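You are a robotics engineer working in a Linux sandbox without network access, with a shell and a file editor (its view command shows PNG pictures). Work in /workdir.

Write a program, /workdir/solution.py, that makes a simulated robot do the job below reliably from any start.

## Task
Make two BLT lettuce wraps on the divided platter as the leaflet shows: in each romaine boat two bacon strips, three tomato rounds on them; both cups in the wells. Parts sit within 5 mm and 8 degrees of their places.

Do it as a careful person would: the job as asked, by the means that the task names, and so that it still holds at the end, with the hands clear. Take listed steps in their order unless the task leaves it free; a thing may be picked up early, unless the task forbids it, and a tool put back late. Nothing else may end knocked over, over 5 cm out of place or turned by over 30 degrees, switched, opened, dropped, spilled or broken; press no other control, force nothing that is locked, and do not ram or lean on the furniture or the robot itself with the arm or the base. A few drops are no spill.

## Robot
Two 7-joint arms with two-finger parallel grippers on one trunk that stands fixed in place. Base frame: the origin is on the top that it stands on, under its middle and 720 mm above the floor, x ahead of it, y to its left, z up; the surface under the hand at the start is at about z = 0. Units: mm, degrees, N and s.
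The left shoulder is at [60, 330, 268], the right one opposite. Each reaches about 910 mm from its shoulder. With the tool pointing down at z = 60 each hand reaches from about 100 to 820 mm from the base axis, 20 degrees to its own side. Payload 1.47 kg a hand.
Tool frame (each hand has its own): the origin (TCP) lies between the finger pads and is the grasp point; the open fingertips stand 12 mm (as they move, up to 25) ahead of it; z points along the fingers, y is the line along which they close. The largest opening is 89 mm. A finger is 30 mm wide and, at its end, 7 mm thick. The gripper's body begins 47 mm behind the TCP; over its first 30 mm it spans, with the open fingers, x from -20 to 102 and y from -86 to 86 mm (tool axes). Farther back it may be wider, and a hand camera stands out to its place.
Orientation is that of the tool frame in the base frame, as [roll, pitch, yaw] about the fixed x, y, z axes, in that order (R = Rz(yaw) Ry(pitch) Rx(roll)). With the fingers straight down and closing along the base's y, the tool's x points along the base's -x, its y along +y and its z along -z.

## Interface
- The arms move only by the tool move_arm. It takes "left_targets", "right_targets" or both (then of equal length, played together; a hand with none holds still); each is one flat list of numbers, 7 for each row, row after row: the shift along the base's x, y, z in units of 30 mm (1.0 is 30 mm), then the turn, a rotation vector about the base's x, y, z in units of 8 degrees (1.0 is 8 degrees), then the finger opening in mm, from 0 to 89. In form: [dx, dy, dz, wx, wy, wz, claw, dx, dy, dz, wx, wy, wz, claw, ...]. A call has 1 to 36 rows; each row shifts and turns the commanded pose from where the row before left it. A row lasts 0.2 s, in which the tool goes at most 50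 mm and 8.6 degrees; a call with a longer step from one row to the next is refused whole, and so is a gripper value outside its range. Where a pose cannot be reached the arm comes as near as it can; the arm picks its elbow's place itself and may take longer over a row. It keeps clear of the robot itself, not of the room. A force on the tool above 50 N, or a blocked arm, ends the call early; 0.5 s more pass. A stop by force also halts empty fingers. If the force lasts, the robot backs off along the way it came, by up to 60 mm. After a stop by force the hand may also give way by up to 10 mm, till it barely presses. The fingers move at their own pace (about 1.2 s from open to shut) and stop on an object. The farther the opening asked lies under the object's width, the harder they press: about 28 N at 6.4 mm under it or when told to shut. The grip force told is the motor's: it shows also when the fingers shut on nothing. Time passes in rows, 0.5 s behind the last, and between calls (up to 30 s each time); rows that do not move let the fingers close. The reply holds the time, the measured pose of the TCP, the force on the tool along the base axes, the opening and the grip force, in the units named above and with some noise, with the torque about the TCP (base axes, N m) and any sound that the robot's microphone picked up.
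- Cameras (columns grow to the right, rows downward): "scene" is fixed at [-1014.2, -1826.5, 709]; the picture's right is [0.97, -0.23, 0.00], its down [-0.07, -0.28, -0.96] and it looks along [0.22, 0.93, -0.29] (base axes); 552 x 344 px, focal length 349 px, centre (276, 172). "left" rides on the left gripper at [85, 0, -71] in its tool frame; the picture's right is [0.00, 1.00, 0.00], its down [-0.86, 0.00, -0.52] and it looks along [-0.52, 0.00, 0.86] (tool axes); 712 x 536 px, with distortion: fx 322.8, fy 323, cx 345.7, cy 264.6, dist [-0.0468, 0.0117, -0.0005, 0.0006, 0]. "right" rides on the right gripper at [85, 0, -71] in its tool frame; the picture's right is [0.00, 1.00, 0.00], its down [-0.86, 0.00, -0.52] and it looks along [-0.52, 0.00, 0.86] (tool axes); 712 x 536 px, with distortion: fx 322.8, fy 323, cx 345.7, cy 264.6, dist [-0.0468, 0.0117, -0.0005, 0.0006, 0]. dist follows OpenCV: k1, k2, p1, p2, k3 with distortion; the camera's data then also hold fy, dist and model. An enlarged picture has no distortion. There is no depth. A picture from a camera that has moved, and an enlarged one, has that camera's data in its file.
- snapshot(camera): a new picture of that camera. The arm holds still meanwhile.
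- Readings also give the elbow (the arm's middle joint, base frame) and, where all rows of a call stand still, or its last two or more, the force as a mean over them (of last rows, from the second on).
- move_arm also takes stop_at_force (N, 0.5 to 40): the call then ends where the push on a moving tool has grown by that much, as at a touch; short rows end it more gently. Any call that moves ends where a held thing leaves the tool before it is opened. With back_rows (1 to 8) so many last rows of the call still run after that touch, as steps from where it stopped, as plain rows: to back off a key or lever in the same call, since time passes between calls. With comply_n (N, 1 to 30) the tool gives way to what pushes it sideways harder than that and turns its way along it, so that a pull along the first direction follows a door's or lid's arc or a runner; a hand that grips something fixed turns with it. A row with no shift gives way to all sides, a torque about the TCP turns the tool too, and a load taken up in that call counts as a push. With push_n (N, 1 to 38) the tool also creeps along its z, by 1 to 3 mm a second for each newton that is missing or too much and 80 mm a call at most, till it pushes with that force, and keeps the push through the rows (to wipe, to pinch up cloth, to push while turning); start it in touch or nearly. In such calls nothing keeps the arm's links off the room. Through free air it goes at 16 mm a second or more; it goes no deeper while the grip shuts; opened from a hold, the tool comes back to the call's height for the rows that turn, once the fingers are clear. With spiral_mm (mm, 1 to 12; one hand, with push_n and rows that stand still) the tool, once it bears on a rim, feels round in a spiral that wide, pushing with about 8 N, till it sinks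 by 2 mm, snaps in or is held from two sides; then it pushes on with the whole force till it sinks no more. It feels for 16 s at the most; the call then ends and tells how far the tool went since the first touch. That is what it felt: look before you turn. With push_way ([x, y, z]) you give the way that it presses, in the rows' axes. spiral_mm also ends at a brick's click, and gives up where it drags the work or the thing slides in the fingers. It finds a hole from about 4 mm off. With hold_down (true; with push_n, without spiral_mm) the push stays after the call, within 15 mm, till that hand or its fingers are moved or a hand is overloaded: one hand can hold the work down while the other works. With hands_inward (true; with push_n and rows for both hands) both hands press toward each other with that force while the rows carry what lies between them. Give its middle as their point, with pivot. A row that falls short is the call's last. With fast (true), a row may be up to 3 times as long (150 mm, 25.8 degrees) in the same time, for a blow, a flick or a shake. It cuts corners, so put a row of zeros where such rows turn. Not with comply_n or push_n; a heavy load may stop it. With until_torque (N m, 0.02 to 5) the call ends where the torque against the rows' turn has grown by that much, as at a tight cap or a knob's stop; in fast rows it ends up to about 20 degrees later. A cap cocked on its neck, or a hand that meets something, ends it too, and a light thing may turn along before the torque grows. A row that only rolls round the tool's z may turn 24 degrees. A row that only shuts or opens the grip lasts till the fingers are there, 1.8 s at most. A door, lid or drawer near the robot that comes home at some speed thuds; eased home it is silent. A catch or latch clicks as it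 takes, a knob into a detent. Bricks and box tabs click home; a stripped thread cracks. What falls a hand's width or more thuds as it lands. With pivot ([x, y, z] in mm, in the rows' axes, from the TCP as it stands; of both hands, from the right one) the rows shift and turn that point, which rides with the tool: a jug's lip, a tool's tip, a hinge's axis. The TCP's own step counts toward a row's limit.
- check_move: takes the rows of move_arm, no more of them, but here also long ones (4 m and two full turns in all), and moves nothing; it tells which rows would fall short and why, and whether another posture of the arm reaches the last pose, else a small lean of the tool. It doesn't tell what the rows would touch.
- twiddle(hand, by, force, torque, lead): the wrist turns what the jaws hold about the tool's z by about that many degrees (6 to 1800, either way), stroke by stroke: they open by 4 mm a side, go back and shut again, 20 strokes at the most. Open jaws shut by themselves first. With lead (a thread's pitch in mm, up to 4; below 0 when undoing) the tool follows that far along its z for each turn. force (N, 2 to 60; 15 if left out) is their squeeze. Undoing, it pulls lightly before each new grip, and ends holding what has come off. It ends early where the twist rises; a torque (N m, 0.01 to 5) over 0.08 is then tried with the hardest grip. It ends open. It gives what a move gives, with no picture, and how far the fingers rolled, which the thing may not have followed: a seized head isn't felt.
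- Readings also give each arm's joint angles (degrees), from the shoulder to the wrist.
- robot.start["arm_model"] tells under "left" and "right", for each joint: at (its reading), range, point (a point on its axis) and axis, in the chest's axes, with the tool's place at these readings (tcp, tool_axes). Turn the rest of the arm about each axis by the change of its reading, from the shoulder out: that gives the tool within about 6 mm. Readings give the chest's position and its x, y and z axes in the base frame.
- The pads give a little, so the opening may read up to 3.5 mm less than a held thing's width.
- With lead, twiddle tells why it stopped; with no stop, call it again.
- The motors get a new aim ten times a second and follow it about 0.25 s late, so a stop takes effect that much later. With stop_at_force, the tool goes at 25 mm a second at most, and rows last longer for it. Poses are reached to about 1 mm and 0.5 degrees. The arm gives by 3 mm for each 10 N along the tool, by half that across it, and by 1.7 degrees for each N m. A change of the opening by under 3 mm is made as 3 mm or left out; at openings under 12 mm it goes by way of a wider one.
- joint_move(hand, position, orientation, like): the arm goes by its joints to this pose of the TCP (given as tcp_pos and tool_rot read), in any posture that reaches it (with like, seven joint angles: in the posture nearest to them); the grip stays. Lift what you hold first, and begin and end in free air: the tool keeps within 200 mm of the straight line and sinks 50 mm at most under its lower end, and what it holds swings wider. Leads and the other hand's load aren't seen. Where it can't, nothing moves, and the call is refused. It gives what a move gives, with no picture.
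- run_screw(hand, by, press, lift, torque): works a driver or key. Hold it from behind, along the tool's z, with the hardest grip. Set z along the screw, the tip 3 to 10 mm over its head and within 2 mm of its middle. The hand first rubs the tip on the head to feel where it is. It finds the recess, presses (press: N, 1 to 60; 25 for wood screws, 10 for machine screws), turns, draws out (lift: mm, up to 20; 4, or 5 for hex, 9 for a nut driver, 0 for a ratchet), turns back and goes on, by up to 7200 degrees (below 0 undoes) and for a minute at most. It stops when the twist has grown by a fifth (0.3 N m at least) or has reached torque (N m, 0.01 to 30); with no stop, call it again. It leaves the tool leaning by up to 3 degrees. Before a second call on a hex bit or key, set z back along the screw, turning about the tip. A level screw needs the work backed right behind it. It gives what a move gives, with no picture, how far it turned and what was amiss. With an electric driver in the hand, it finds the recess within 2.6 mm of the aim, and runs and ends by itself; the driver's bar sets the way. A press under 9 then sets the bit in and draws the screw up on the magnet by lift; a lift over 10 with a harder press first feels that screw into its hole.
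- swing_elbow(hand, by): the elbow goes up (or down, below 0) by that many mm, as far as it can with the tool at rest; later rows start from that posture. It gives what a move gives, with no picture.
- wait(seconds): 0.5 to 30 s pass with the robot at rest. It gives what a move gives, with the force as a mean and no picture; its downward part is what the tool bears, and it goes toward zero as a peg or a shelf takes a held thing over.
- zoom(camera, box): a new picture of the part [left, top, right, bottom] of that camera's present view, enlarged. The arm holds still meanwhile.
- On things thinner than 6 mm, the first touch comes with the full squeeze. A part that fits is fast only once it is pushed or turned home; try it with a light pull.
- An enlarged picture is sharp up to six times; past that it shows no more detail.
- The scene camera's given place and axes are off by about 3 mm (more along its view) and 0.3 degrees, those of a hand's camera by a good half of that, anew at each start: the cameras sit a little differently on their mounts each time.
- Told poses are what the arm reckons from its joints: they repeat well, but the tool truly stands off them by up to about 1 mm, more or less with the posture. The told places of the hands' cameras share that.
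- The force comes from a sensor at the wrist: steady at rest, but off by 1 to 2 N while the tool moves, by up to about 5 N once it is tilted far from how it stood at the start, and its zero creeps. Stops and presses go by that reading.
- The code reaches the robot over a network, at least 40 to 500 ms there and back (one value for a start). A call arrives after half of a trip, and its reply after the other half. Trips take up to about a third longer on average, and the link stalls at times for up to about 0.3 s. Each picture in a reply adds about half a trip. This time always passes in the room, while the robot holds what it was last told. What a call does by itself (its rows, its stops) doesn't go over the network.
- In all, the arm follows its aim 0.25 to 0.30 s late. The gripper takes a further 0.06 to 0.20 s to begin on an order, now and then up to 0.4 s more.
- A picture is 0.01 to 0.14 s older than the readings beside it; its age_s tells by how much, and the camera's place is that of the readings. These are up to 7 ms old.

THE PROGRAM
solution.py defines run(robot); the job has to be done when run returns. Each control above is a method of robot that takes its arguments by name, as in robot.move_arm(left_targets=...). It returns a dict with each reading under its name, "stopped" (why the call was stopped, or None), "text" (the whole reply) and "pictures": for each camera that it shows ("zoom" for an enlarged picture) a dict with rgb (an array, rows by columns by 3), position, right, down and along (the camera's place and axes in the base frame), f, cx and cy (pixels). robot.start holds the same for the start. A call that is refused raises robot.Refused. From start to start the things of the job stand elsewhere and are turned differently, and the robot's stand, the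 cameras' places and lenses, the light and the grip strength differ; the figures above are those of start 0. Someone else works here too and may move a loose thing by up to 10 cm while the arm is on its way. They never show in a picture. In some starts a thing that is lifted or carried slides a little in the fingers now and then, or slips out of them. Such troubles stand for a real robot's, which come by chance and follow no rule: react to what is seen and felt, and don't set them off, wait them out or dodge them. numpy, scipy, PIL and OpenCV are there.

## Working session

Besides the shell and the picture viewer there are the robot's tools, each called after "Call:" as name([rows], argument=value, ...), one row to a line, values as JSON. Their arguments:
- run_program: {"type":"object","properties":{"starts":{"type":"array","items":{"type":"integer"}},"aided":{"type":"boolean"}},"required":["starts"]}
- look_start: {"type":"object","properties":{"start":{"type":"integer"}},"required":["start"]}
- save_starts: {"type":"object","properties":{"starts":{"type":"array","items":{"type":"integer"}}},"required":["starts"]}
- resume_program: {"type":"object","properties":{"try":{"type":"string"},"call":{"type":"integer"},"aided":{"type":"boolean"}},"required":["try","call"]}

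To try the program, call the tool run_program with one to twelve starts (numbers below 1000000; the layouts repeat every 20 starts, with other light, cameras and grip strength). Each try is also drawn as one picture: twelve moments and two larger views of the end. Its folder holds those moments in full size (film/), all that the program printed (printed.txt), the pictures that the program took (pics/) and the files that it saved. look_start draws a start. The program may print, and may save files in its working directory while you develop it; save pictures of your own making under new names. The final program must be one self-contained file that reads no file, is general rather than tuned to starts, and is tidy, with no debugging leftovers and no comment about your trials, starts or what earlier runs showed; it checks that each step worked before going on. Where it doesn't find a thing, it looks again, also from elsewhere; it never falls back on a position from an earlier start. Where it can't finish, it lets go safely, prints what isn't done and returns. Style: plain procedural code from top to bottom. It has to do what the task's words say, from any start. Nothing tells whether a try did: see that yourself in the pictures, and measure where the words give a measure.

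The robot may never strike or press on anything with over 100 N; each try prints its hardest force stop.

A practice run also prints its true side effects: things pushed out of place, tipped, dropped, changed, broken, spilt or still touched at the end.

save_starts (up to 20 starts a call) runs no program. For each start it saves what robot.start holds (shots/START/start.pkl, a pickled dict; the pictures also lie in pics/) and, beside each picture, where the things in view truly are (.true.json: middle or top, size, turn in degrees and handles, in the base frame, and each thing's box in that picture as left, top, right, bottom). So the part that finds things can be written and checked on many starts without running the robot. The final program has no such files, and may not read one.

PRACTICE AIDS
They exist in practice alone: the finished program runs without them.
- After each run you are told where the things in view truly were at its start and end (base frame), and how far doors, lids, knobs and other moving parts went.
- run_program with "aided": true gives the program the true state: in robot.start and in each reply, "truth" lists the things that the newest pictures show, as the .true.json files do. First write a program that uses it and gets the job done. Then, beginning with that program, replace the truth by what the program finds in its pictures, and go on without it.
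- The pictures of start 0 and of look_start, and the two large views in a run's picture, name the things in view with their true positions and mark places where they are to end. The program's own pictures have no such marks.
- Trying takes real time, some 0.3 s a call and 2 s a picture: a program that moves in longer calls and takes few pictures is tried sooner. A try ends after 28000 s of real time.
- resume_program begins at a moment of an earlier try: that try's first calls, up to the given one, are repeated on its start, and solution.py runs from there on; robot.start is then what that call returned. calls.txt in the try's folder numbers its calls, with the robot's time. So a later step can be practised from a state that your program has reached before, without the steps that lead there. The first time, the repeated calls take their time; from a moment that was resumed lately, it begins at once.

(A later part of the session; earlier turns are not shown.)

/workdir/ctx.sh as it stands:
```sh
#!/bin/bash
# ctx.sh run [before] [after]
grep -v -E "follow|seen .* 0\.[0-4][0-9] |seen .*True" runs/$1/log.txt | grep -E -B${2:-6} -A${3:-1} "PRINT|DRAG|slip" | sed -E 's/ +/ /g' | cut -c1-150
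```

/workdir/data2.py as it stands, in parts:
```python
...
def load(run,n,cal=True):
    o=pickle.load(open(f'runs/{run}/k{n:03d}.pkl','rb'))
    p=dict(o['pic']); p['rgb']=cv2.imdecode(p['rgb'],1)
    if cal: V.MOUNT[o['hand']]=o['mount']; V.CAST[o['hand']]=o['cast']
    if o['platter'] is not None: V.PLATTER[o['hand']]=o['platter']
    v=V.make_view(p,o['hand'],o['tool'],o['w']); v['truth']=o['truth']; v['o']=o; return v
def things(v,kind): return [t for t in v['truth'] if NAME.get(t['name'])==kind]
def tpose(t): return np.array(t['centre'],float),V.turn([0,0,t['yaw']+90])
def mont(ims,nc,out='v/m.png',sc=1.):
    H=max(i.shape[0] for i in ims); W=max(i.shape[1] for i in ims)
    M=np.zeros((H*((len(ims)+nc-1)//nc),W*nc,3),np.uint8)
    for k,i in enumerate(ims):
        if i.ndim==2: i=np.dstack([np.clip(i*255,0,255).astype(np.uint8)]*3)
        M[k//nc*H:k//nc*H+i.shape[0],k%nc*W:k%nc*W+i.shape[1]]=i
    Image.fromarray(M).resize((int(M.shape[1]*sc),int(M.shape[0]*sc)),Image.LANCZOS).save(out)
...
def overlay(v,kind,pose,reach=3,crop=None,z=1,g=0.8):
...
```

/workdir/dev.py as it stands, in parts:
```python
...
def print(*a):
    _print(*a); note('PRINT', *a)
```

```bash
cd /workdir; ./ctx.sh 030_start207 7 4 | head -50; cat data2.py
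```

```text
 273.2 #55 ground 7.9 True
 279.5 #55 grip tomato 37.60 37.60 0.50
 279.5 #56 held tomato [-0.2 -0.5 21.3] [-0.8 -1.3] 0.93 0.50 | err [0.2 0.7 -0.4] t0
 284.6 #57 held tomato [-0.6 -0.5 21.9] [-3.5 -2.7] 1.00 0.30 | err [-0.7 0.0 -1.2] t0
 287.3 #58 held tomato [-1.3 -0.5 21.0] [0.6 -0.7] 0.76 1.00 | err [-1.2 -0.1 0.1] t0
 290.4 #58 down False [-0.8 0.1 -1.1] [0.2 -0.2 -0.6] [38 36 21 103 -17 45 67]
 295.8 #59 placed tomato (44, 96, 10) [3.7 -1.5 0.0] 0.01 1.23 1.00 | err [0.7 0.1 -0.0] t0 TRUE [3.0 -2.0 0.0] y-40
 303.7 #59 DRAG [-2.4 0.8 -0.0 0.0 0.0 -0.0] 19.70 -0.90 [0.0 -0.4 -0.1] [38 35 20 102 -16 45 66]
 304.7 #59 dragged 19.63 [0.4 -0.4 0.7]
 307.4 #60 placed tomato (44, 96, 10) [0.8 -0.1 0.0] 0.00 1.11 1.00 | err [0.8 0.4 -0.0] t0 TRUE [0.0 -1.0 0.0] y-40
 310.6 #61 seen tomato [225.2 -172.9 12.0] h-0 t2 1.00 False
 310.6 #61 seen tomato [316.7 -300.4 12.0] h0 t5 1.00 False
--
 428.5 #83 measured tomato [248.3 -306.0 13.7] h-1 t2 1.00 | err [0.3 1.0 1.7] t0
 431.0 #84 measured tomato [247.9 -306.1 12.8] h-1 t1 1.00 | err [-0.1 0.9 0.8] t0
 435.9 #84 ground 8.3 True
 439.5 #84 grip tomato 37.60 37.60 0.90
 439.5 #85 held tomato [-0.4 -0.9 20.3] [-1.8 0.0] 0.98 0.90 | err [-0.3 1.0 0.0] t0
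 439.5 #85 spot [292.0 -344.5] 58.79
 442.9 #86 held tomato [-0.8 -0.7 20.5] [-2.1 -0.3] 1.00 1.40 | err [-1.2 1.4 0.1] t1
 448.0 #86 slip felt [292.6 -344.6 32.3] 37.60 1.40
 455.2 #86 posture right False [-103 28 121 126 155 -72 -129]
 462.3 #87 seen tomato [292.1 -344.5 12.0] h0 t3 1.00 False
 462.3 #87 seen tomato [236.0 -371.8 12.0] h-0 t2 1.00 False
 462.3 #87 PICK tomato [292.1 -344.5 12.0] h0 t3 210
--
 569.2 #106 placed boat (0, -96, 12) [3.9 -0.4 -0.0] 0.38 1.32 0.87 | err [1.0 0.8 0.0] t0 TRUE [2.0 -1.0 0.0] y-91
 569.2 #106 placed boat (0, 96, 12) [1.3 1.0 -0.0] -2.33 2.45 0.79 | err [-1.3 1.3 -0.0] t0 TRUE [2.0 0.0 0.0] y-92
 569.2 #106 placed tomato (44, 96, 10) [1.3 -0.5 0.0] -0.04 0.81 1.00 | err [0.7 0.7 0.0] t0 TRUE [0.0 -1.0 0.0] y-40
 569.2 #106 placed tomato (3, 96, 10) [0.1 0.0 0.0] -0.02 1.80 1.00 | err [0.6 0.3 0.0] t0 TRUE [-1.0 0.0 0.0] y-101
 569.2 #106 placed tomato (-38, 96, 10) [-0.6 0.5 0.0] 0.19 3.78 1.00 | err [0.8 0.8 0.0] t0 TRUE [-2.0 0.0 0.0] y-149
 569.2 #106 placed tomato (44, -96, 10) [5.7 0.5 0.0] 0.01 1.69 1.00 | err [-0.1 0.6 0.1] t0 TRUE [5.0 0.0 0.0] y-147
 570.8 #107 placed tomato (44, -96, 10) [5.2 -0.3 0.0] 0.03 3.10 1.00 | err [-0.6 -0.1 0.1] t0 TRUE [5.0 0.0 0.0] y-147
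 570.8 #107 PRINT a tomato has left its place
 570.8 #107 placed tomato (3, -96, 10) [4.4 0.7 -0.0] -0.01 1.14 1.00 | err [-0.5 0.9 0.0] t0 TRUE [4.0 0.0 0.0] y-180
 571.8 #108 placed tomato (3, -96, 10) [4.1 0.4 0.0] -0.00 1.85 1.00 | err [-0.7 0.6 0.1] t0 TRUE [4.0 0.0 0.0] y-180
 571.8 #108 PRINT a tomato has left its place
 571.8 #108 placed tomato (-38, -96, 10) [1.0 -0.1 0.0] -0.06 1.44 1.00 | err [0.2 0.2 0.1] t0 TRUE [0.0 0.0 0.0] y89
 575.5 #109 seen tomato [383.4 -42.4 12.1] h-0 t4 0.96 False
 575.5 #109 seen tomato [340.1 -41.9 12.1] h-0 t3 1.00 False
 578.6 #110 placed tomato (44, -96, 10) [5.8 -0.0 0.0] -0.02 2.18 1.00 | err [-0.0 0.2 0.1] t0 TRUE [5.0 0.0 0.0] y-147
 587.3 #110 DRAG [-3.8 -0.6 -0.0 0.0 0.0 -0.0] 20.31 -1.00 [0.2 0.0 -0.1] [7 14 33 136 -14 32 52]
 588.5 #110 dragged 19.95 [1.1 0.0 0.7]
 591.2 #111 placed tomato (44, -96, 10) [1.6 -0.8 0.0] -0.00 2.03 0.94 | err [-0.3 0.4 0.1] t0 TRUE [1.0 -1.0 0.0] y-147
 593.3 #112 seen tomato [339.7 -42.5 12.1] h-0 t5 0.96 False
 595.8 #113 placed tomato (3, -96, 10) [2.4 0.1 0.0] -0.00 0.47 0.96 | err [-0.4 0.4 0.1] t0 TRUE [2.0 0.0 0.0] y-180
import pickle,glob,numpy as np,cv2
from PIL import Image
import importlib.util,sys
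def mod():
    src=open('vis.py').read()+open('act.py').read()
    import types
    m=types.ModuleType('S'); m.note=lambda *a,**k:None; m.keep=m.note; m.final=m.note
    exec(compile(src,'S','exec'),m.__dict__); return m
V=mod()
NAME={'romaine boat':'boat','crisp bacon strip':'bacon','roma tomato round':'tomato','pickle cup':'pickle','special sauce cup':'sauce','divided platter':'platter'}
def load(run,n,cal=True):
    o=pickle.load(open(f'runs/{run}/k{n:03d}.pkl','rb'))
    p=dict(o['pic']); p['rgb']=cv2.imdecode(p['rgb'],1)
    if cal: V.MOUNT[o['hand']]=o['mount']; V.CAST[o['hand']]=o['cast']
    if o['platter'] is not None: V.PLATTER[o['hand']]=o['platter']
    v=V.make_view(p,o['hand'],o['tool'],o['w']); v['truth']=o['truth']; v['o']=o; return v
def things(v,kind): return [t for t in v['truth'] if NAME.get(t['name'])==kind]
def tpose(t): return np.array(t['centre'],float),V.turn([0,0,t['yaw']+90])
def mont(ims,nc,out='v/m.png',sc=1.):
    H=max(i.shape[0] for i in ims); W=max(i.shape[1] for i in ims)
    M=np.zeros((H*((len(ims)+nc-1)//nc),W*nc,3),np.uint8)
    for k,i in enumerate(ims):
        if i.ndim==2: i=np.dstack([np.clip(i*255,0,255).astype(np.uint8)]*3)
        M[k//nc*H:k//nc*H+i.shape[0],k%nc*W:k%nc*W+i.shape[1]]=i
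    Image.fromarray(M).resize((int(M.shape[1]*sc),int(M.shape[0]*sc)),Image.LANCZOS).save(out)
def raw(v): return np.ascontiguousarray(v['rgb'][::-1,::-1])
def overlay(v,kind,pose,reach=3,crop=None,z=1,g=0.8):
    im=cv2.resize(((v['rgb']/255.)**g*255).astype(np.uint8),None,fx=z,fy=z,interpolation=cv2.INTER_CUBIC)
    P,_=V.outline(v,kind,pose,150); uv=V.project(v,P@pose[1].T+pose[0])
    f=lambda u:tuple(int(round((a+.5)*z-.5)) for a in u)
    e=V.find_edges(v,kind,pose,reach,V.HALO[kind])
    for u,w in zip(e['uv'],e['weight']):
        if w>0: cv2.circle(im,f(u),2 if w>.5 else 1,(255,0,255),-1)
    for u in uv: cv2.circle(im,f(u),1,(0,255,255),-1)
    if crop:
        c=f((uv.min(0)+uv.max(0))/2); im=cv2.copyMakeBorder(im,999,999,999,999,0)[999+c[1]-crop:999+c[1]+crop,999+c[0]-crop:999+c[0]+crop]
    return np.ascontiguousarray(im[::-1,::-1])
V.column=lambda hand: np.array([60.,330*V.SIDE[hand]])
```

```bash
cd /workdir; python3 - <<'E'
from data2 import *
ims=[]
for n in (96,111,112,119):
    v=load('030_start201',n)
    T=things(v,'tomato'); t=min(T,key=lambda t:np.linalg.norm(np.array(t['centre'][:2])-[175,-370]))
    print(n,t['centre'],t['tilt'],np.round(v['o']['tool'][0]))
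    ims.append(overlay(v,'tomato',tpose(t)))
mont(ims,2,sc=0.9)
E
sed -n 1,140p vis.py
```

```text
96 [163.0, -365.0, 11.0] 20 [ 223. -382.  110.]
111 [173.0, -371.0, 12.0] 0 [ 232. -390.  110.]
112 [181.0, -374.0, 12.0] 0 [ 218. -385.   89.]
119 [202.0, -394.0, 12.0] 0 [ 202. -378.   83.]
"""Two BLT lettuce wraps on the divided platter, as the leaflet shows.

Each hand camera is first calibrated on the empty platter. Then boats, bacon,
tomatoes and cups go to their places in turn: find the part by its colour, fit
its outline, grip it gently, measure it in the hand, set it down, measure it again.

Lengths are in mm, angles in degrees, forces in N. A pose is a pair (position,
rotation matrix). A part's own x runs along its length, a boat's from stem to tip.
"""
import cv2
import numpy as np
from scipy.optimize import least_squares
from scipy.spatial.transform import Rotation


# ---------------------------------------------------------------- geometry

def turn(vector):
    return Rotation.from_rotvec(np.radians(vector)).as_matrix()


def turn_of(rot):
    return np.degrees(Rotation.from_matrix(rot).as_rotvec())


def wrap(angle):
    return (angle + 180) % 360 - 180


def heading_of(rot):
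    return np.degrees(np.arctan2(rot[1, 0] - rot[0, 1], rot[0, 0] + rot[1, 1]))


def tilt_of(rot):
    return np.degrees(np.arccos(min(1.0, abs(rot[2, 2]))))


def level(position, heading=0.0):
    return np.array(position, float), turn([0, 0, heading])


def compose(outer, inner):
    return outer[0] + outer[1] @ inner[0], outer[1] @ inner[1]


def relative(frame, pose):
    return frame[1].T @ (pose[0] - frame[0]), frame[1].T @ pose[1]


def shifted(pose, change):
    return pose[0] + change[:3], turn(change[3:6]) @ pose[1]


def raised(pose, by):
    return pose[0] + [0, 0, by], pose[1]


def carried(pose, points):
    return np.asarray(points, float) @ pose[1].T + pose[0]


def ring(radius, z, count=40):
    angle = np.linspace(0, 2 * np.pi, count, endpoint=False)
    return np.c_[radius * np.cos(angle), radius * np.sin(angle), np.full(count, float(z))]


def slab(length, width, corner, heights):
    arc = ring(corner, 0, 24) @ turn([0, 0, 7.5]).T
    arc[:, :2] += np.sign(arc[:, :2]) * [length / 2 - corner, width / 2 - corner]
    return np.vstack([arc + [0, 0, z] for z in heights])


# ---------------------------------------------------------------- the things

BOAT_SIDE = np.array([(-97.5, 10.3, -3), (-55, 37, 6), (-30, 41.5, 9.5), (0, 43.8, 11.5), (30, 44.3, 11),
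                      (55, 42.8, 11), (70, 39.2, 10.5), (85, 25.7, 9), (98, 9.7, 4),
                      (-96, 10, -13), (-50, 24, -13), (0, 28, -13), (50, 26, -13), (75, 12, -13)])

# Points along the edge that the cameras see best: for the cups that is the inside of the rim,
# and for a "topping", a tomato round that lies on bacon, it is the bright top face.
SHAPE = {
    "platter": slab(226, 294, 15, [6]),
    "boat": np.vstack([BOAT_SIDE, BOAT_SIDE * [1, -1, 1]]),
    "bacon": slab(106.5, 25.4, 7, [-1.3, 1]),
    "tomato": np.vstack([ring(19, -4), ring(19.9, 0.8), ring(19.3, 4)]),
    "topping": ring(19.5, 4),
    "pickle": ring(24, 16.4),
    "sauce": np.vstack([ring(24.1, 15), ring(24.4, 8.6)]),
}
# How ragged that edge is (mm), and how far outside it the colour seems to end (pixels).
RAGGED = {"platter": 0.4, "boat": 1.0, "bacon": 0.6, "tomato": 0.35, "topping": 0.35, "pickle": 0.35, "sauce": 0.35}
HALO = {"platter": 1.4, "boat": -0.3, "bacon": 0.4, "tomato": 0.1, "topping": 0, "pickle": -0.3, "sauce": 0.35}
# For the search: colour map, usual height of the middle, headings to try, the bands
# inside and outside the outline that are compared, and the least contrast between them.
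TEMPLATE = {
    "platter": ("platter", 7, range(-88, 90, 4), (2, 8), (2, 8), 0.2),
    "boat": ("boat", 21, range(0, 180, 9), (4, 22), (3, 10), 0.4),
    "bacon": ("meat", 15, range(0, 180, 9), (2, 14), (2, 6), 0.35),
    "tomato": ("flesh", 12, [0], (3, 20), (2, 6), 0.3),
    "pickle": ("olive", 22, [0], (7, 24), (0, 6), 0.3),
    "sauce": ("sauce", 23, [0], (7, 24), (-1.5, 3.5), 0.3),
}


# ---------------------------------------------------------------- cameras

MOUNT = {"left": np.zeros(6), "right": np.zeros(6)}  # true mount less the told one
CAST = {"left": np.zeros(3), "right": np.zeros(3)}   # colour cast, as log ratios
CELL = 2.0                                           # mm per cell of a plan view


def tip_ahead(opening):
    """How far the fingertips stand ahead of the TCP."""
    return np.sqrt(55 ** 2 - (opening / 2 - 8.985) ** 2) - 30.04


def in_camera(view, points):
    mount = MOUNT[view["hand"]]
    return ((points - view["camera"][0]) @ view["camera"][1] - mount[:3]) @ turn(mount[3:])


def project(view, points):
    q = in_camera(view, points)
    x, y = np.clip(q[:, :2] / np.maximum(q[:, 2:], 5), -1.8, 1.8).T
    k1, k2, p1, p2, k3 = view["dist"]
    r2 = x * x + y * y
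    gain = 1 + r2 * (k1 + r2 * (k2 + r2 * k3))
    u = x * gain + 2 * p1 * x * y + p2 * (r2 + 2 * x * x)
    v = y * gain + 2 * p2 * x * y + p1 * (r2 + 2 * y * y)
    return np.c_[view["f"] * u + view["cx"], view["fy"] * v + view["cy"]] - 0.5


def blank_out(image, view, points):
    cv2.fillConvexPoly(image, cv2.convexHull(np.round(project(view, points)).astype(np.int32)), 0)


def make_view(picture, hand, tool_pose, opening):
    """A picture with its camera, and the mask of what the gripper doesn't hide."""
    axes = np.array([picture[name] for name in ("right", "down", "along")], float).T
    view = dict(picture, hand=hand, camera=(np.array(picture["position"], float), axes), maps={})
```

View /workdir/v/m.png

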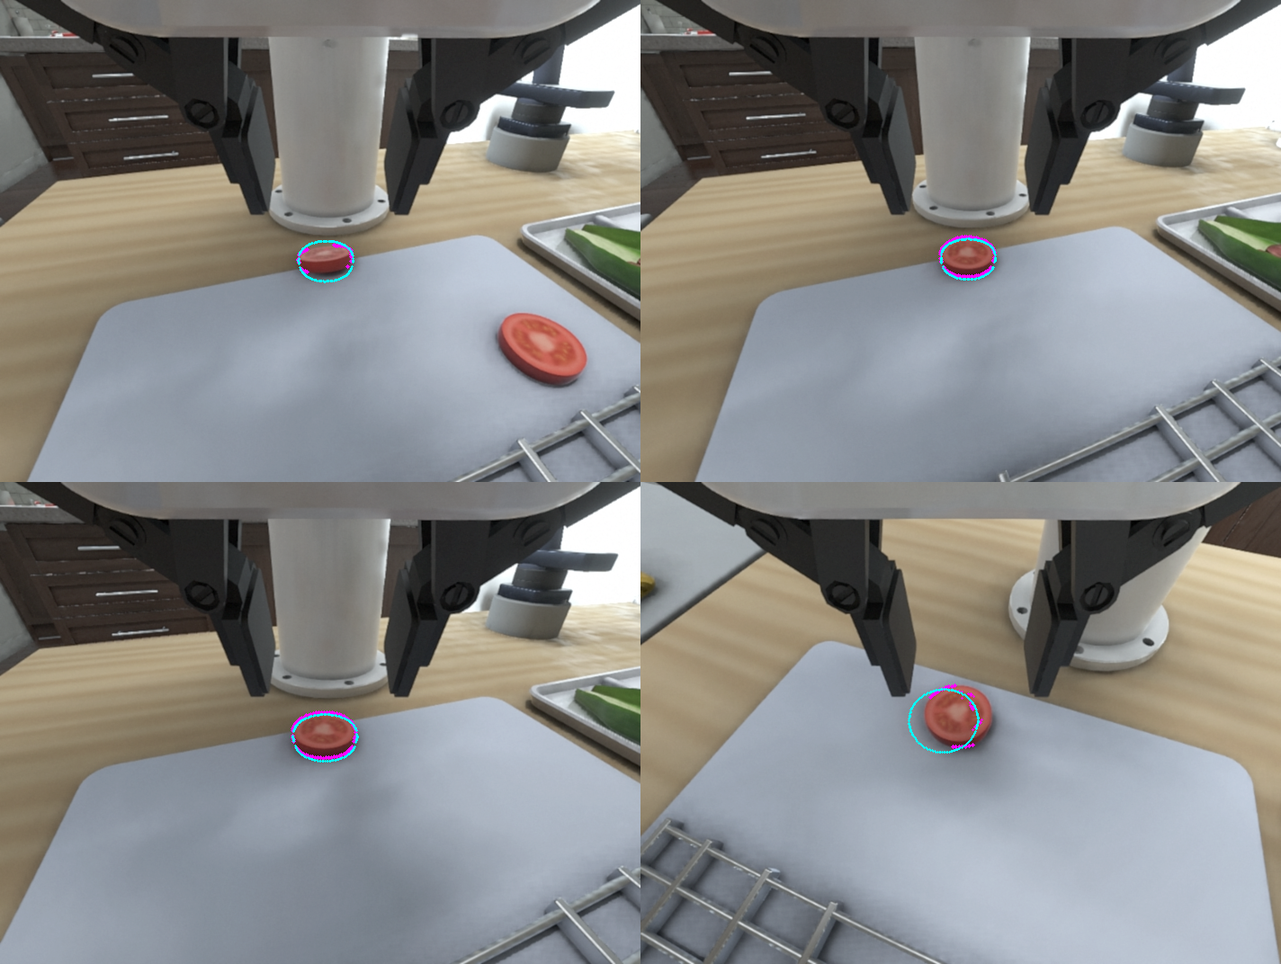

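```bash
cd /workdir; awk '$1>355 && $1<570' runs/030_start207/log.txt | grep -E "placed|down|DRAG|dragged|slip|held" | sed -E 's/ +/ /g' | cut -c1-140 | tail -28; grep -E "placed boat" runs/030_start207/log.txt | sed -E 's/ +/ /g' | cut -c1-140; grep -n -E " 56[6-9]\.[0-9] s| 57[0-1]\.[0-9] s" runs/030_start201/calls.txt
```

```text
 373.3 #73 down False [-1.1 0.5 0.6] [-0.2 0.1 -0.7] [84 29 -22 114 16 41 53]
 378.6 #74 placed tomato (-38, 96, 10) [-1.3 0.2 0.0] -0.01 2.27 0.99 | err [0.7 -0.3 -0.0] t0 TRUE [-2.0 0.0 0.0] y-149
 401.2 #78 held tomato [-0.7 -0.1 20.7] [-0.3 -0.4] 1.00 0.80 | err [-0.2 0.4 -0.4] t0
 405.3 #79 held tomato [-0.8 -0.5 21.3] [-2.0 -1.9] 1.00 0.50 | err [-0.7 -0.3 -1.2] t1
 407.6 #80 held tomato [-0.9 -0.6 21.3] [-2.0 -1.9] 0.63 0.20 | err [-0.5 -0.1 -1.1] t0
 410.7 #80 down False [0.5 0.1 -0.3] [0.2 0.1 -0.6] [20 13 20 137 -9 31 48]
 416.0 #81 placed tomato (44, -96, 10) [3.5 -0.3 0.0] -0.01 1.73 1.00 | err [-0.1 0.2 0.1] t0 TRUE [5.0 0.0 0.0] y-147
 439.5 #85 held tomato [-0.4 -0.9 20.3] [-1.8 0.0] 0.98 0.90 | err [-0.3 1.0 0.0] t0
 442.9 #86 held tomato [-0.8 -0.7 20.5] [-2.1 -0.3] 1.00 1.40 | err [-1.2 1.4 0.1] t1
 448.0 #86 slip felt [292.6 -344.6 32.3] 37.60 1.40
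 478.9 #90 held tomato [-0.2 -0.1 20.7] [2.4 -0.2] 0.96 0.30 | err [-0.9 -0.5 -0.3] t0
 483.2 #91 held tomato [-0.4 -0.4 21.6] [4.6 -0.6] 1.00 0.60 | err [-0.6 -0.2 -1.9] t0
 485.6 #92 held tomato [-0.5 -0.4 21.7] [7.0 -1.2] 0.72 0.20 | err [-1.1 -0.2 -2.1] t0
 488.6 #92 down False [-0.4 0.1 -0.6] [0.2 -0.1 -0.8] [17 7 29 146 -18 25 62]
 493.7 #93 placed tomato (3, -96, 10) [2.2 -0.2 0.0] -0.00 0.69 1.00 | err [-0.3 0.4 0.1] t0 TRUE [4.0 0.0 0.0] y-180
 519.1 #97 held tomato [-0.1 -0.0 20.7] [1.8 -0.6] 1.00 0.70 | err [-0.6 -0.0 -0.1] t0
 522.5 #98 held tomato [-0.4 0.0 21.2] [3.5 -0.9] 1.00 0.70 | err [-1.3 -0.2 -1.0] t0
 553.8 #102 held tomato [-0.3 0.1 20.1] [2.1 -0.3] 0.96 0.80 | err [-0.5 0.1 -0.1] t0
 558.1 #103 held tomato [-0.6 -0.3 20.7] [3.5 -0.5] 1.00 0.80 | err [-0.7 -0.1 -1.1] t0
 560.4 #104 held tomato [-0.7 -0.2 21.3] [5.1 -0.5] 0.83 0.50 | err [-0.4 0.2 -1.1] t0
 563.3 #104 down False [-0.0 -0.1 -0.1] [0.4 0.0 -0.5] [13 4 36 149 -5 28 54]
 567.9 #105 placed tomato (-38, -96, 10) [1.4 0.4 0.0] -0.00 1.06 1.00 | err [0.5 0.7 0.1] t0 TRUE [0.0 0.0 0.0] y89
 569.2 #106 placed boat (0, -96, 12) [3.9 -0.4 -0.0] 0.38 1.32 0.87 | err [1.0 0.8 0.0] t0 TRUE [2.0 -1.0 0.0] y-91
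 569.2 #106 placed boat (0, 96, 12) [1.3 1.0 -0.0] -2.33 2.45 0.79 | err [-1.3 1.3 -0.0] t0 TRUE [2.0 0.0 0.0] y-92
 569.2 #106 placed tomato (44, 96, 10) [1.3 -0.5 0.0] -0.04 0.81 1.00 | err [0.7 0.7 0.0] t0 TRUE [0.0 -1.0 0.0] y-40
 569.2 #106 placed tomato (3, 96, 10) [0.1 0.0 0.0] -0.02 1.80 1.00 | err [0.6 0.3 0.0] t0 TRUE [-1.0 0.0 0.0] y-101
 569.2 #106 placed tomato (-38, 96, 10) [-0.6 0.5 0.0] 0.19 3.78 1.00 | err [0.8 0.8 0.0] t0 TRUE [-2.0 0.0 0.0] y-149
 569.2 #106 placed tomato (44, -96, 10) [5.7 0.5 0.0] 0.01 1.69 1.00 | err [-0.1 0.6 0.1] t0 TRUE [5.0 0.0 0.0] y-147
 79.0 #14 placed boat (0, -96, 12) [2.2 -0.9 -0.0] -0.30 1.46 0.83 | err [0.6 0.6 0.1] t0 TRUE [2.0 -2.0 0.0] y-91
 115.5 #21 placed boat (0, 96, 12) [0.6 -0.5 -0.0] -1.29 2.21 0.86 | err [-0.5 -0.0 -0.1] t0 TRUE [2.0 -1.0 0.0] y-91
 116.9 #22 placed boat (0, -96, 12) [3.6 -2.5 -0.0] -0.41 0.60 0.84 | err [1.9 -1.1 0.1] t0 TRUE [2.0 -2.0 0.0] y-91
 118.2 #23 placed boat (0, -96, 12) [1.9 -0.3 -0.0] -0.31 1.87 0.84 | err [0.3 1.2 0.1] t0 TRUE [2.0 -2.0 0.0] y-91
 118.2 #23 placed boat (0, 96, 12) [1.5 -1.6 -0.0] -1.90 2.30 0.79 | err [0.4 -1.1 -0.1] t0 TRUE [2.0 -1.0 0.0] y-91
 255.9 #52 placed boat (0, -96, 12) [3.3 0.1 -0.0] 0.27 1.29 0.86 | err [1.3 0.7 0.0] t0 TRUE [2.0 -1.0 0.0] y-91
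 255.9 #52 placed boat (0, 96, 12) [1.3 1.4 -0.0] -2.63 2.47 0.75 | err [-0.7 1.0 -0.1] t0 TRUE [2.0 0.0 0.0] y-92
 569.2 #106 placed boat (0, -96, 12) [3.9 -0.4 -0.0] 0.38 1.32 0.87 | err [1.0 0.8 0.0] t0 TRUE [2.0 -1.0 0.0] y-91
 569.2 #106 placed boat (0, 96, 12) [1.3 1.0 -0.0] -2.33 2.45 0.79 | err [-1.3 1.3 -0.0] t0 TRUE [2.0 0.0 0.0] y-92
 597.3 #114 placed boat (0, -96, 12) [3.7 -1.1 -0.0] -0.10 1.00 0.84 | err [0.8 0.2 0.0] t0 TRUE [2.0 -1.0 0.0] y-91
 597.3 #114 placed boat (0, 96, 12) [1.3 0.5 -0.0] -2.43 2.33 0.75 | err [-1.3 0.7 -0.0] t0 TRUE [2.0 0.0 0.0] y-92
 673.3 #127 placed boat (0, -96, 12) [3.2 -1.2 -0.0] -0.08 0.84 0.86 | err [1.5 -0.8 0.1] t0 TRUE [2.0 -1.0 0.0] y-91
 673.3 #127 placed boat (0, 96, 12) [1.2 -0.2 -0.0] -2.15 1.96 0.79 | err [0.1 -0.7 -0.1] t0 TRUE [2.0 0.0 0.0] y-92
 707.3 #135 placed boat (0, -96, 12) [3.2 -0.7 -0.0] -0.05 0.77 0.85 | err [1.6 -0.3 0.1] t0 TRUE [2.0 -1.0 0.0] y-91
 707.3 #135 placed boat (0, 96, 12) [0.7 0.4 -0.0] -2.17 2.34 0.81 | err [-0.4 -0.2 -0.1] t0 TRUE [2.0 0.0 0.0] y-92
382:382 566.3 s move_arm
383:383 566.4 s snapshot
384:384 568.6 s move_arm
385:385 568.7 s snapshot
386:386 570.1 s move_arm
```

```bash
cd /workdir; grep -E "follow|calibrated" runs/030_start207/log.txt | sed -E 's/ +/ /g' | cut -c1-75 | awk '{printf "%s |", $0; if (NR%3==0) print ""}'; echo; python3 - <<'E'
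import pickle,glob
last=None
for f in sorted(glob.glob('runs/030_start207/k*.pkl')):
    o=pickle.load(open(f,'rb'))
    P=[(tuple(t['centre']),t['yaw']) for t in o['truth'] if t['name']=='divided platter']
    if P and P[0]!=last: print(f[-8:],P[0]); last=P[0]
E
```

```text
 27.2 #4 calibrated right [335.0 49.6 7.0] h-0 t0 1.00 [0.3 -0.3 0.3 0.0 0. | 43.1 #7 calibrated left [335.6 49.5 7.0] h-0 t0 1.00 [-0.6 -0.6 -0.9 0.0 - | 68.0 #12 follow 1.00 1.01 [0.4 -0.7 -0.0] |
 79.0 #14 follow 1.00 0.47 [0.4 0.1 -0.0] | 104.5 #19 follow 1.00 1.94 [-1.3 0.0 0.0] | 115.5 #21 follow 1.00 0.58 [0.3 -0.4 0.0] |
 116.9 #22 follow 1.00 1.39 [0.8 -1.0 -0.0] | 118.2 #23 follow 1.00 0.65 [0.2 0.6 -0.0] | 145.5 #28 follow 0.96 2.04 [0.5 1.4 0.0] |
 155.3 #30 follow 0.99 0.82 [0.3 0.5 0.0] | 178.7 #35 follow 1.00 0.77 [0.2 0.5 0.0] | 189.0 #37 follow 0.97 0.67 [-0.3 0.4 0.0] |
 211.9 #42 follow 1.00 0.97 [-0.6 -0.4 0.0] | 221.9 #44 follow 1.00 1.61 [0.6 1.2 0.0] | 244.1 #49 follow 1.00 1.59 [0.1 -1.2 0.0] |
 254.5 #51 follow 0.99 1.02 [0.2 0.7 0.0] | 255.9 #52 follow 1.00 1.32 [0.6 1.1 -0.0] | 284.6 #57 follow 1.00 0.90 [0.7 0.5 0.0] |
 295.8 #59 follow 1.00 0.45 [0.0 0.1 0.0] | 307.4 #60 follow 0.99 1.58 [-0.1 1.1 0.0] | 333.0 #65 follow 1.00 0.36 [0.1 -0.0 0.0] |
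 343.6 #67 follow 0.97 0.53 [0.0 0.3 0.0] | 367.9 #72 follow 0.96 0.92 [0.9 0.2 0.0] | 378.6 #74 follow 0.99 0.31 [0.0 0.3 0.0] |
 405.3 #79 follow 0.98 2.94 [1.9 1.1 0.0] | 416.0 #81 follow 1.00 2.01 [-1.6 0.2 0.0] | 483.2 #91 follow 0.97 1.89 [-1.8 -0.6 0.0] |
 493.7 #93 follow 0.99 2.15 [-1.7 -0.0 0.0] | 558.1 #103 follow 1.00 3.19 [-2.6 -0.4 0.0] | 567.9 #105 follow 1.00 2.36 [1.8 1.5 0.0] |
 569.2 #106 follow 0.99 1.18 [0.9 0.8 -0.0] | 570.8 #107 follow 0.99 1.10 [0.5 0.2 -0.0] | 571.8 #108 follow 1.00 0.89 [0.7 0.6 0.0] |
 578.6 #110 follow 1.00 1.26 [1.0 0.4 0.0] | 591.2 #111 follow 1.00 1.32 [0.9 0.4 -0.0] | 595.8 #113 follow 1.00 0.35 [0.3 0.2 0.0] |
 597.3 #114 follow 1.00 0.65 [0.6 0.2 -0.0] | 661.7 #124 follow 0.93 1.29 [0.9 0.5 -0.0] | 672.1 #126 follow 1.00 0.89 [0.8 -0.1 -0.0] |
 673.3 #127 follow 1.00 0.75 [0.4 -0.3 -0.0] | 696.1 #132 follow 1.00 1.20 [0.0 -0.6 -0.0] | 706.0 #134 follow 0.99 1.14 [0.2 1.0 -0.0] |
 707.3 #135 follow 1.00 0.39 [0.2 0.2 -0.0] |
k001.pkl ((335.0, 50.0, 7.0), -90.0)
```

```bash
cd /workdir; sed -n 140,362p vis.py
```

```text
    view = dict(picture, hand=hand, camera=(np.array(picture["position"], float), axes), maps={})
    view["log"] = np.log(cv2.GaussianBlur(picture["rgb"].astype(np.float32), (0, 0), 0.8) + 6)
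    free = np.ones(picture["rgb"].shape[:2], np.uint8)
    tip, half = tip_ahead(opening), opening / 2
    finger = [(half - 0.5, tip + 0.5), (half + 9, tip + 0.5), (half + 15, tip - 38), (half - 0.5, tip - 45)]
    link = [(half - 0.5, tip - 38), (half + 14, tip - 41), (half + 27, tip - 56), (8, -75), (66, -75)]
    for side in (-1, 1):
        for part in (finger, link):
            blank_out(free, view, carried(tool_pose, [(x, side * y, z) for x in (-16, 16) for y, z in part]))
    free[-48:] = 0
    view["free"] = cv2.erode(free, np.ones((5, 5), np.uint8), borderValue=0).astype(np.float32)
    return view


def without(view, things):
    """The view with what these things, pairs of kind and pose, hide taken out of sight."""
    free = view["free"].copy()
    for kind, pose in things:
        body = SHAPE[kind] + 4 * np.sign(SHAPE[kind]) * [1, 1, 0]
        blank_out(free, view, carried(pose, np.vstack([body, body * [0.8, 0.8, -1]])))
    return dict(view, free=free)


def sample(image, uv):
    uv = uv.astype(np.float32)
    return cv2.remap(image, uv[..., 0], uv[..., 1], cv2.INTER_LINEAR)


def ramp(value, low, high):
    return np.clip((value - low) / (high - low), 0, 1)


def colour_map(view, name):
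    """A picture that is high where the colour is that of the named thing."""
    if name not in view["maps"]:
        r, g, b = np.moveaxis(view["log"] - CAST[view["hand"]].astype(np.float32), 2, 0)
        red = r - g - np.maximum(g - b, 0) / 2
        if name == "platter":
            image = 1.5 * ramp(b - r, -0.9, 0.3)
        elif name == "boat":
            image = ramp(np.minimum(g - r + (g - b) / 2, 4 * (g - r)), 0.25, 1.1)
        elif name == "bacon":
            image = ramp(red, 0.0, 0.45)
        elif name == "meat":
            image = ramp(r - g - abs(g - b - 0.05), 0.1, 0.3) * ramp(r - b, 1.0, 0.75)
        elif name == "tomato":
            image = 1.3 * ramp(red, 0.0, 0.8)
        elif name == "topping":
            image = r + (r - g) / 4
        elif name == "flesh":
            image = ramp(np.minimum(r - b, 1.4 * (r - g)), 0.5, 0.85)
        elif name == "pickle":
            image = -b / 1.5
        elif name == "olive":
            image = ramp(g - b, 0.35, 0.55) * ramp(abs(r - g), 0.25, 0.12)
        elif name == "sauce":
            image = 0.75 * (r - 3.5) * ramp(r - b, -0.1, 0.15) * ramp(np.maximum(r - g, g - b), 0.55, 0.3)
        elif name == "green":
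            image = g - r
        else:  # wood
            image = ramp(r - g, 0.04, 0.08)
        view["maps"][name] = image.astype(np.float32)
    return view["maps"][name]


def plan_view(view, height):
    """A grid on a level plane under the camera, its pixels, and where it is in good sight."""
    camera = view["camera"][0]
    reach = 1.3 * (camera[2] - height)
    xs = np.arange(max(60, camera[0] - reach), camera[0] + reach / 2, CELL)
    ys = np.arange(camera[1] - reach, camera[1] + reach, CELL)
    grid = np.stack(np.meshgrid(xs, ys, indexing="ij"), -1)
    uv = project(view, np.c_[grid.reshape(-1, 2), np.full(grid.size // 2, height)]).reshape(grid.shape)
    steep = np.linalg.norm(grid - camera[:2], axis=2) < reach
    return grid, uv, (sample(view["free"], uv) * steep).astype(np.float32)


def depth_inside(kind, heading, margin=16):
    """A plan of the thing: for each cell, how deep it lies inside the outline."""
    half = int((np.linalg.norm(SHAPE[kind][:, :2], axis=1).max() + margin) / CELL)
    corners = (SHAPE[kind] @ turn([0, 0, heading]).T)[:, 1::-1] / CELL + half
    body = np.zeros((2 * half + 1, 2 * half + 1), np.uint8)
    cv2.fillConvexPoly(body, cv2.convexHull(np.round(corners * 16).astype(np.int32)), 1, shift=4)
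    return CELL * (cv2.distanceTransform(body, cv2.DIST_L2, 5) - cv2.distanceTransform(1 - body, cv2.DIST_L2, 5))


def mean_under(image, mask):
    kernel = (mask / mask.sum()).astype(np.float32)
    return cv2.filter2D(image.astype(np.float32), -1, kernel, borderType=cv2.BORDER_CONSTANT)


def clutter_plan(view, height):
    """A plan that is 0 on bare, plain surfaces and 1 on things, edges and what is out of sight."""
    grid, uv, free = plan_view(view, height)
    slopes = np.gradient(cv2.GaussianBlur(sample(view["log"], uv), (0, 0), 0.7), CELL, axis=(0, 1))
    clutter = ramp(np.hypot(*slopes).max(axis=2), 0.025, 0.06)
    for name in ("boat", "meat", "flesh", "olive"):
        clutter = np.maximum(clutter, ramp(sample(colour_map(view, name), uv), 0.3, 0.7))
    return grid, uv, np.maximum(clutter, 1 - free).astype(np.float32)


# ---------------------------------------------------------------- finding and measuring

def stem_first(view, pose):
    """Turns a boat's rough pose round if its pale stem lies at the wrong end."""
    points = np.array([(x, y, -10) for x in range(45, 85, 4) for y in (-8, -5, 5, 8)])
    green = []
    for end in (1, -1):
        uv = project(view, carried(pose, points * [end, 1, 1]))[None]
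        values = sample(colour_map(view, "green"), uv)[sample(view["free"], uv) > 0.9]
        green.append(np.median(values) if len(values) > 8 else 0.18)
    if green[0] < green[1]:
        pose = pose[0], turn([0, 0, 180]) @ pose[1]
    return compose(pose, level([-5, 0, 0]))


def search(kind, view, ignored=()):
    """Rough poses of the things of that kind in one picture, best first."""
    name, height, headings, inner, outer, least = TEMPLATE[kind]
    colour = colour_map(view, name).copy()
    for pose in ignored:
        blank_out(colour, view, carried(pose, SHAPE[kind] * [1.05, 1.12, 1]))
    grid, uv, free = plan_view(view, height + SHAPE[kind][:, 2].max())
    image = sample(colour, uv) * free
    best, best_heading = np.zeros(free.shape), np.zeros(free.shape)
    for heading in headings:
        depth = depth_inside(kind, heading)
        if kind == "boat":
            depth = (depth + depth[::-1, ::-1]) / 2
        means = []
        for band in ((depth > inner[0]) & (depth <= inner[1]), (-depth > outer[0]) & (-depth <= outer[1])):
            share = mean_under(free, band)
            means.append(np.where(share > 0.6, mean_under(image, band) / np.maximum(share, 0.6), np.nan))
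        contrast = np.nan_to_num(means[0] - means[1])
        best_heading[contrast > best] = heading
        best = np.maximum(best, contrast)
    found = []
    while best.max() > least and len(found) < 14:
        cell = np.unravel_index(best.argmax(), best.shape)
        pose = level([*grid[cell], height], best_heading[cell])
        found.append(stem_first(view, pose) if kind == "boat" else pose)
        local = (grid - grid[cell]) @ pose[1][:2, :2]
        best[np.all(abs(local) < 1.7 * SHAPE[kind][:, :2].max(axis=0), axis=2)] = 0
    return found


def outline(view, kind, pose, count):
    """Points along a thing's outline, in its own frame, and the outward directions in the picture."""
    q = in_camera(view, carried(pose, SHAPE[kind]))
    shape, flat = SHAPE[kind], (q[:, :2] / np.maximum(q[:, 2:], 5)).astype(np.float32)
    if kind == "sauce":  # it shows through the cup's mouth: of the two rings, the inner point counts
        spread = np.linalg.norm(flat - flat.mean(axis=0), axis=1)
        inner = spread <= np.roll(spread, len(shape) // 2)
        shape, flat = shape[inner], flat[inner]
    corners = shape[cv2.convexHull(flat, returnPoints=False)[:, 0]]
    corners = np.vstack([corners, corners[:1]])
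    run = np.r_[0, np.cumsum(np.linalg.norm(np.diff(corners[:, :2], axis=0), axis=1) + 1e-3)]
    at = (np.arange(count) + 0.5) * run[-1] / count
    before, points, after = [np.column_stack([np.interp((at + d) % run[-1], run, c) for c in corners.T])
                             for d in (-1.5, 0, 1.5)]
    along = project(view, carried(pose, after)) - project(view, carried(pose, before))
    return points, along[:, ::-1] * [1, -1] / (np.linalg.norm(along, axis=1, keepdims=True) + 1e-6)


def find_edges(view, kind, pose, reach, halo):
    """Looks up to `reach` mm to both sides of the outline for where the thing's colour ends."""
    points, outward = outline(view, kind, pose, 120 if kind in ("platter", "boat", "bacon") else 72)
    scale = view["f"] / np.maximum(in_camera(view, carried(pose, points))[:, 2], 50)
    uv = project(view, carried(pose, points)) + outward * halo
    span = np.maximum(reach * scale, 2.5)[:, None]
    steps = np.arange(-int(2 * span.max()) - 5, int(2 * span.max()) + 6) / 2
    where = uv[:, None] + outward[:, None] * steps[None, :, None]
    profile, free = sample(colour_map(view, kind), where), sample(view["free"], where) > 0.99
    steps, free = steps[3:-3], free[:, :-6] & free[:, 6:]
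    drop = free * (profile[:, :-6] + profile[:, 1:-5] - profile[:, 5:-1] - profile[:, 6:]) / 2
    peak = (drop >= np.roll(drop, 1, 1)) & (drop >= np.roll(drop, -1, 1)) & (abs(steps) < span)
    peak &= np.roll(free, 1, 1) & np.roll(free, -1, 1)
    best = np.argmax(drop * peak * (1 - 0.5 * (steps / span) ** 2), axis=1).clip(1, len(steps) - 2)
    rows = np.arange(len(points))
    before, top, after = drop[rows, best - 1], drop[rows, best], drop[rows, best + 1]
    offset = steps[best] + 0.25 * ((before - after) / np.minimum(before - 2 * top + after, -1e-4)).clip(-1, 1)
    weight = ramp(top, 0.05, 0.2) * peak[rows, best]
    seen = free[:, len(steps) // 2]
    return dict(view=view, points=points[seen], outward=outward[seen], scale=scale[seen],
                uv=(uv + outward * offset[:, None])[seen], weight=weight[seen])


def misses(all_edges, pose, halo):
    """How far, in mm, the edges found lie outside the outline."""
    return np.concatenate([
        (np.sum((e["uv"] - project(e["view"], carried(pose, e["points"]))) * e["outward"], axis=1) - halo) / e["scale"]
        for e in all_edges])


def fit(kind, pose, views, doubt, reaches=(8, 4, 2.5, 2), with_mount=False):
    """Refines a pose by the thing's outline; `doubt` is how far each of its six numbers may be off.

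    With `with_mount` the camera's mount is fitted too. Returns the pose and the
    share of the outline in sight that met an edge.
    """
    doubt = np.r_[doubt, 1.2, [2, 2, 2, 0.2, 0.2, 0.2] if with_mount else []]
    change = np.zeros(len(doubt))

    def halo(change):
        return HALO[kind] + np.clip(change[6], -1.6, 1.6)

    def off(change):
        if with_mount:
            MOUNT[views[0]["hand"]] = change[7:]
        return misses(edges, shifted(pose, change), halo(change))

    def errors(change):
        scaled = off(change) / max(RAGGED[kind], reach / 5)
        return np.r_[np.sign(scaled) * np.sqrt(np.log1p(scaled ** 2)) * weight / 2, change / doubt]

    for reach in reaches:
        edges = [find_edges(view, kind, shifted(pose, change), reach, halo(change)) for view in views]
        weight = np.concatenate([e["weight"] for e in edges])
        if len(weight) < 15:
            return pose, 0.0
        change = least_squares(errors, change, x_scale=doubt, max_nfev=8).x
    good = (abs(off(change)) < 2 * RAGGED[kind] + 0.3) & (weight > 0.3)
    return shifted(pose, change), float(good.mean())
```

```bash
cd /workdir; python3 - <<'E'
import glob,re,numpy as np,pickle
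groups={'held':[], 'close':[], 'whole':[]}
for f in sorted(glob.glob('runs/02[5-7]_*/log.txt')+glob.glob('runs/030_*/log.txt')):
    L=open(f).read().split('\n')
    for i,l in enumerate(L):
        m=re.match(r'\s*([\d.]+) #(\d+) follow ([\d.]+) ([\d.]+)',l)
        if not m: continue
        n=m.group(2); same=[x for x in L[max(0,i-3):i+12] if re.match(r'\s*[\d.]+ #%s '%n,x)]
        g='held' if any(' held ' in x for x in same) else 'close' if sum(' placed ' in x for x in same)==1 else 'whole'
        groups[g].append((float(m.group(4)),float(m.group(3)),f[5:17],n))
for g,v in groups.items():
    a=np.array([x[0] for x in v if x[1]>0.85]); print(g,len(v),len(a),np.round(np.percentile(a,[50,90,99,100]),2),(a>2.5).sum(), sorted([x for x in v if x[1]>0.85])[-4:])
for d in sorted(glob.glob('runs/02[56]_*')+glob.glob('runs/030_*')):
    S=[]
    for f in sorted(glob.glob(d+'/k*.pkl'))[::6]:
        o=pickle.load(open(f,'rb'))
        S+=[(tuple(t['centre'][:2]),t['yaw']) for t in o['truth'] if t['name']=='divided platter']
    if len(set(S))>1: print(d,sorted(set(S)))
E
```

```text
held 497 458 [1.01 1.85 2.73 3.19] 9 [(2.94, 0.98, '030_start207', '79'), (2.94, 1.0, '025_start117', '116'), (3.18, 1.0, '030_start201', '48'), (3.19, 1.0, '030_start207', '103')]
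close 517 511 [0.43 0.82 2.22 2.97] 3 [(2.37, 0.99, '030_start201', '50'), (2.58, 1.0, '026_start128', '23'), (2.59, 1.0, '026_start137', '59'), (2.97, 1.0, '026_start139', '51')]
whole 258 252 [0.4  0.71 2.39 2.78] 2 [(2.32, 1.0, '026_start137', '52'), (2.47, 1.0, '025_start117', '61'), (2.59, 1.0, '025_start117', '138'), (2.78, 0.99, '030_start201', '51')]
```

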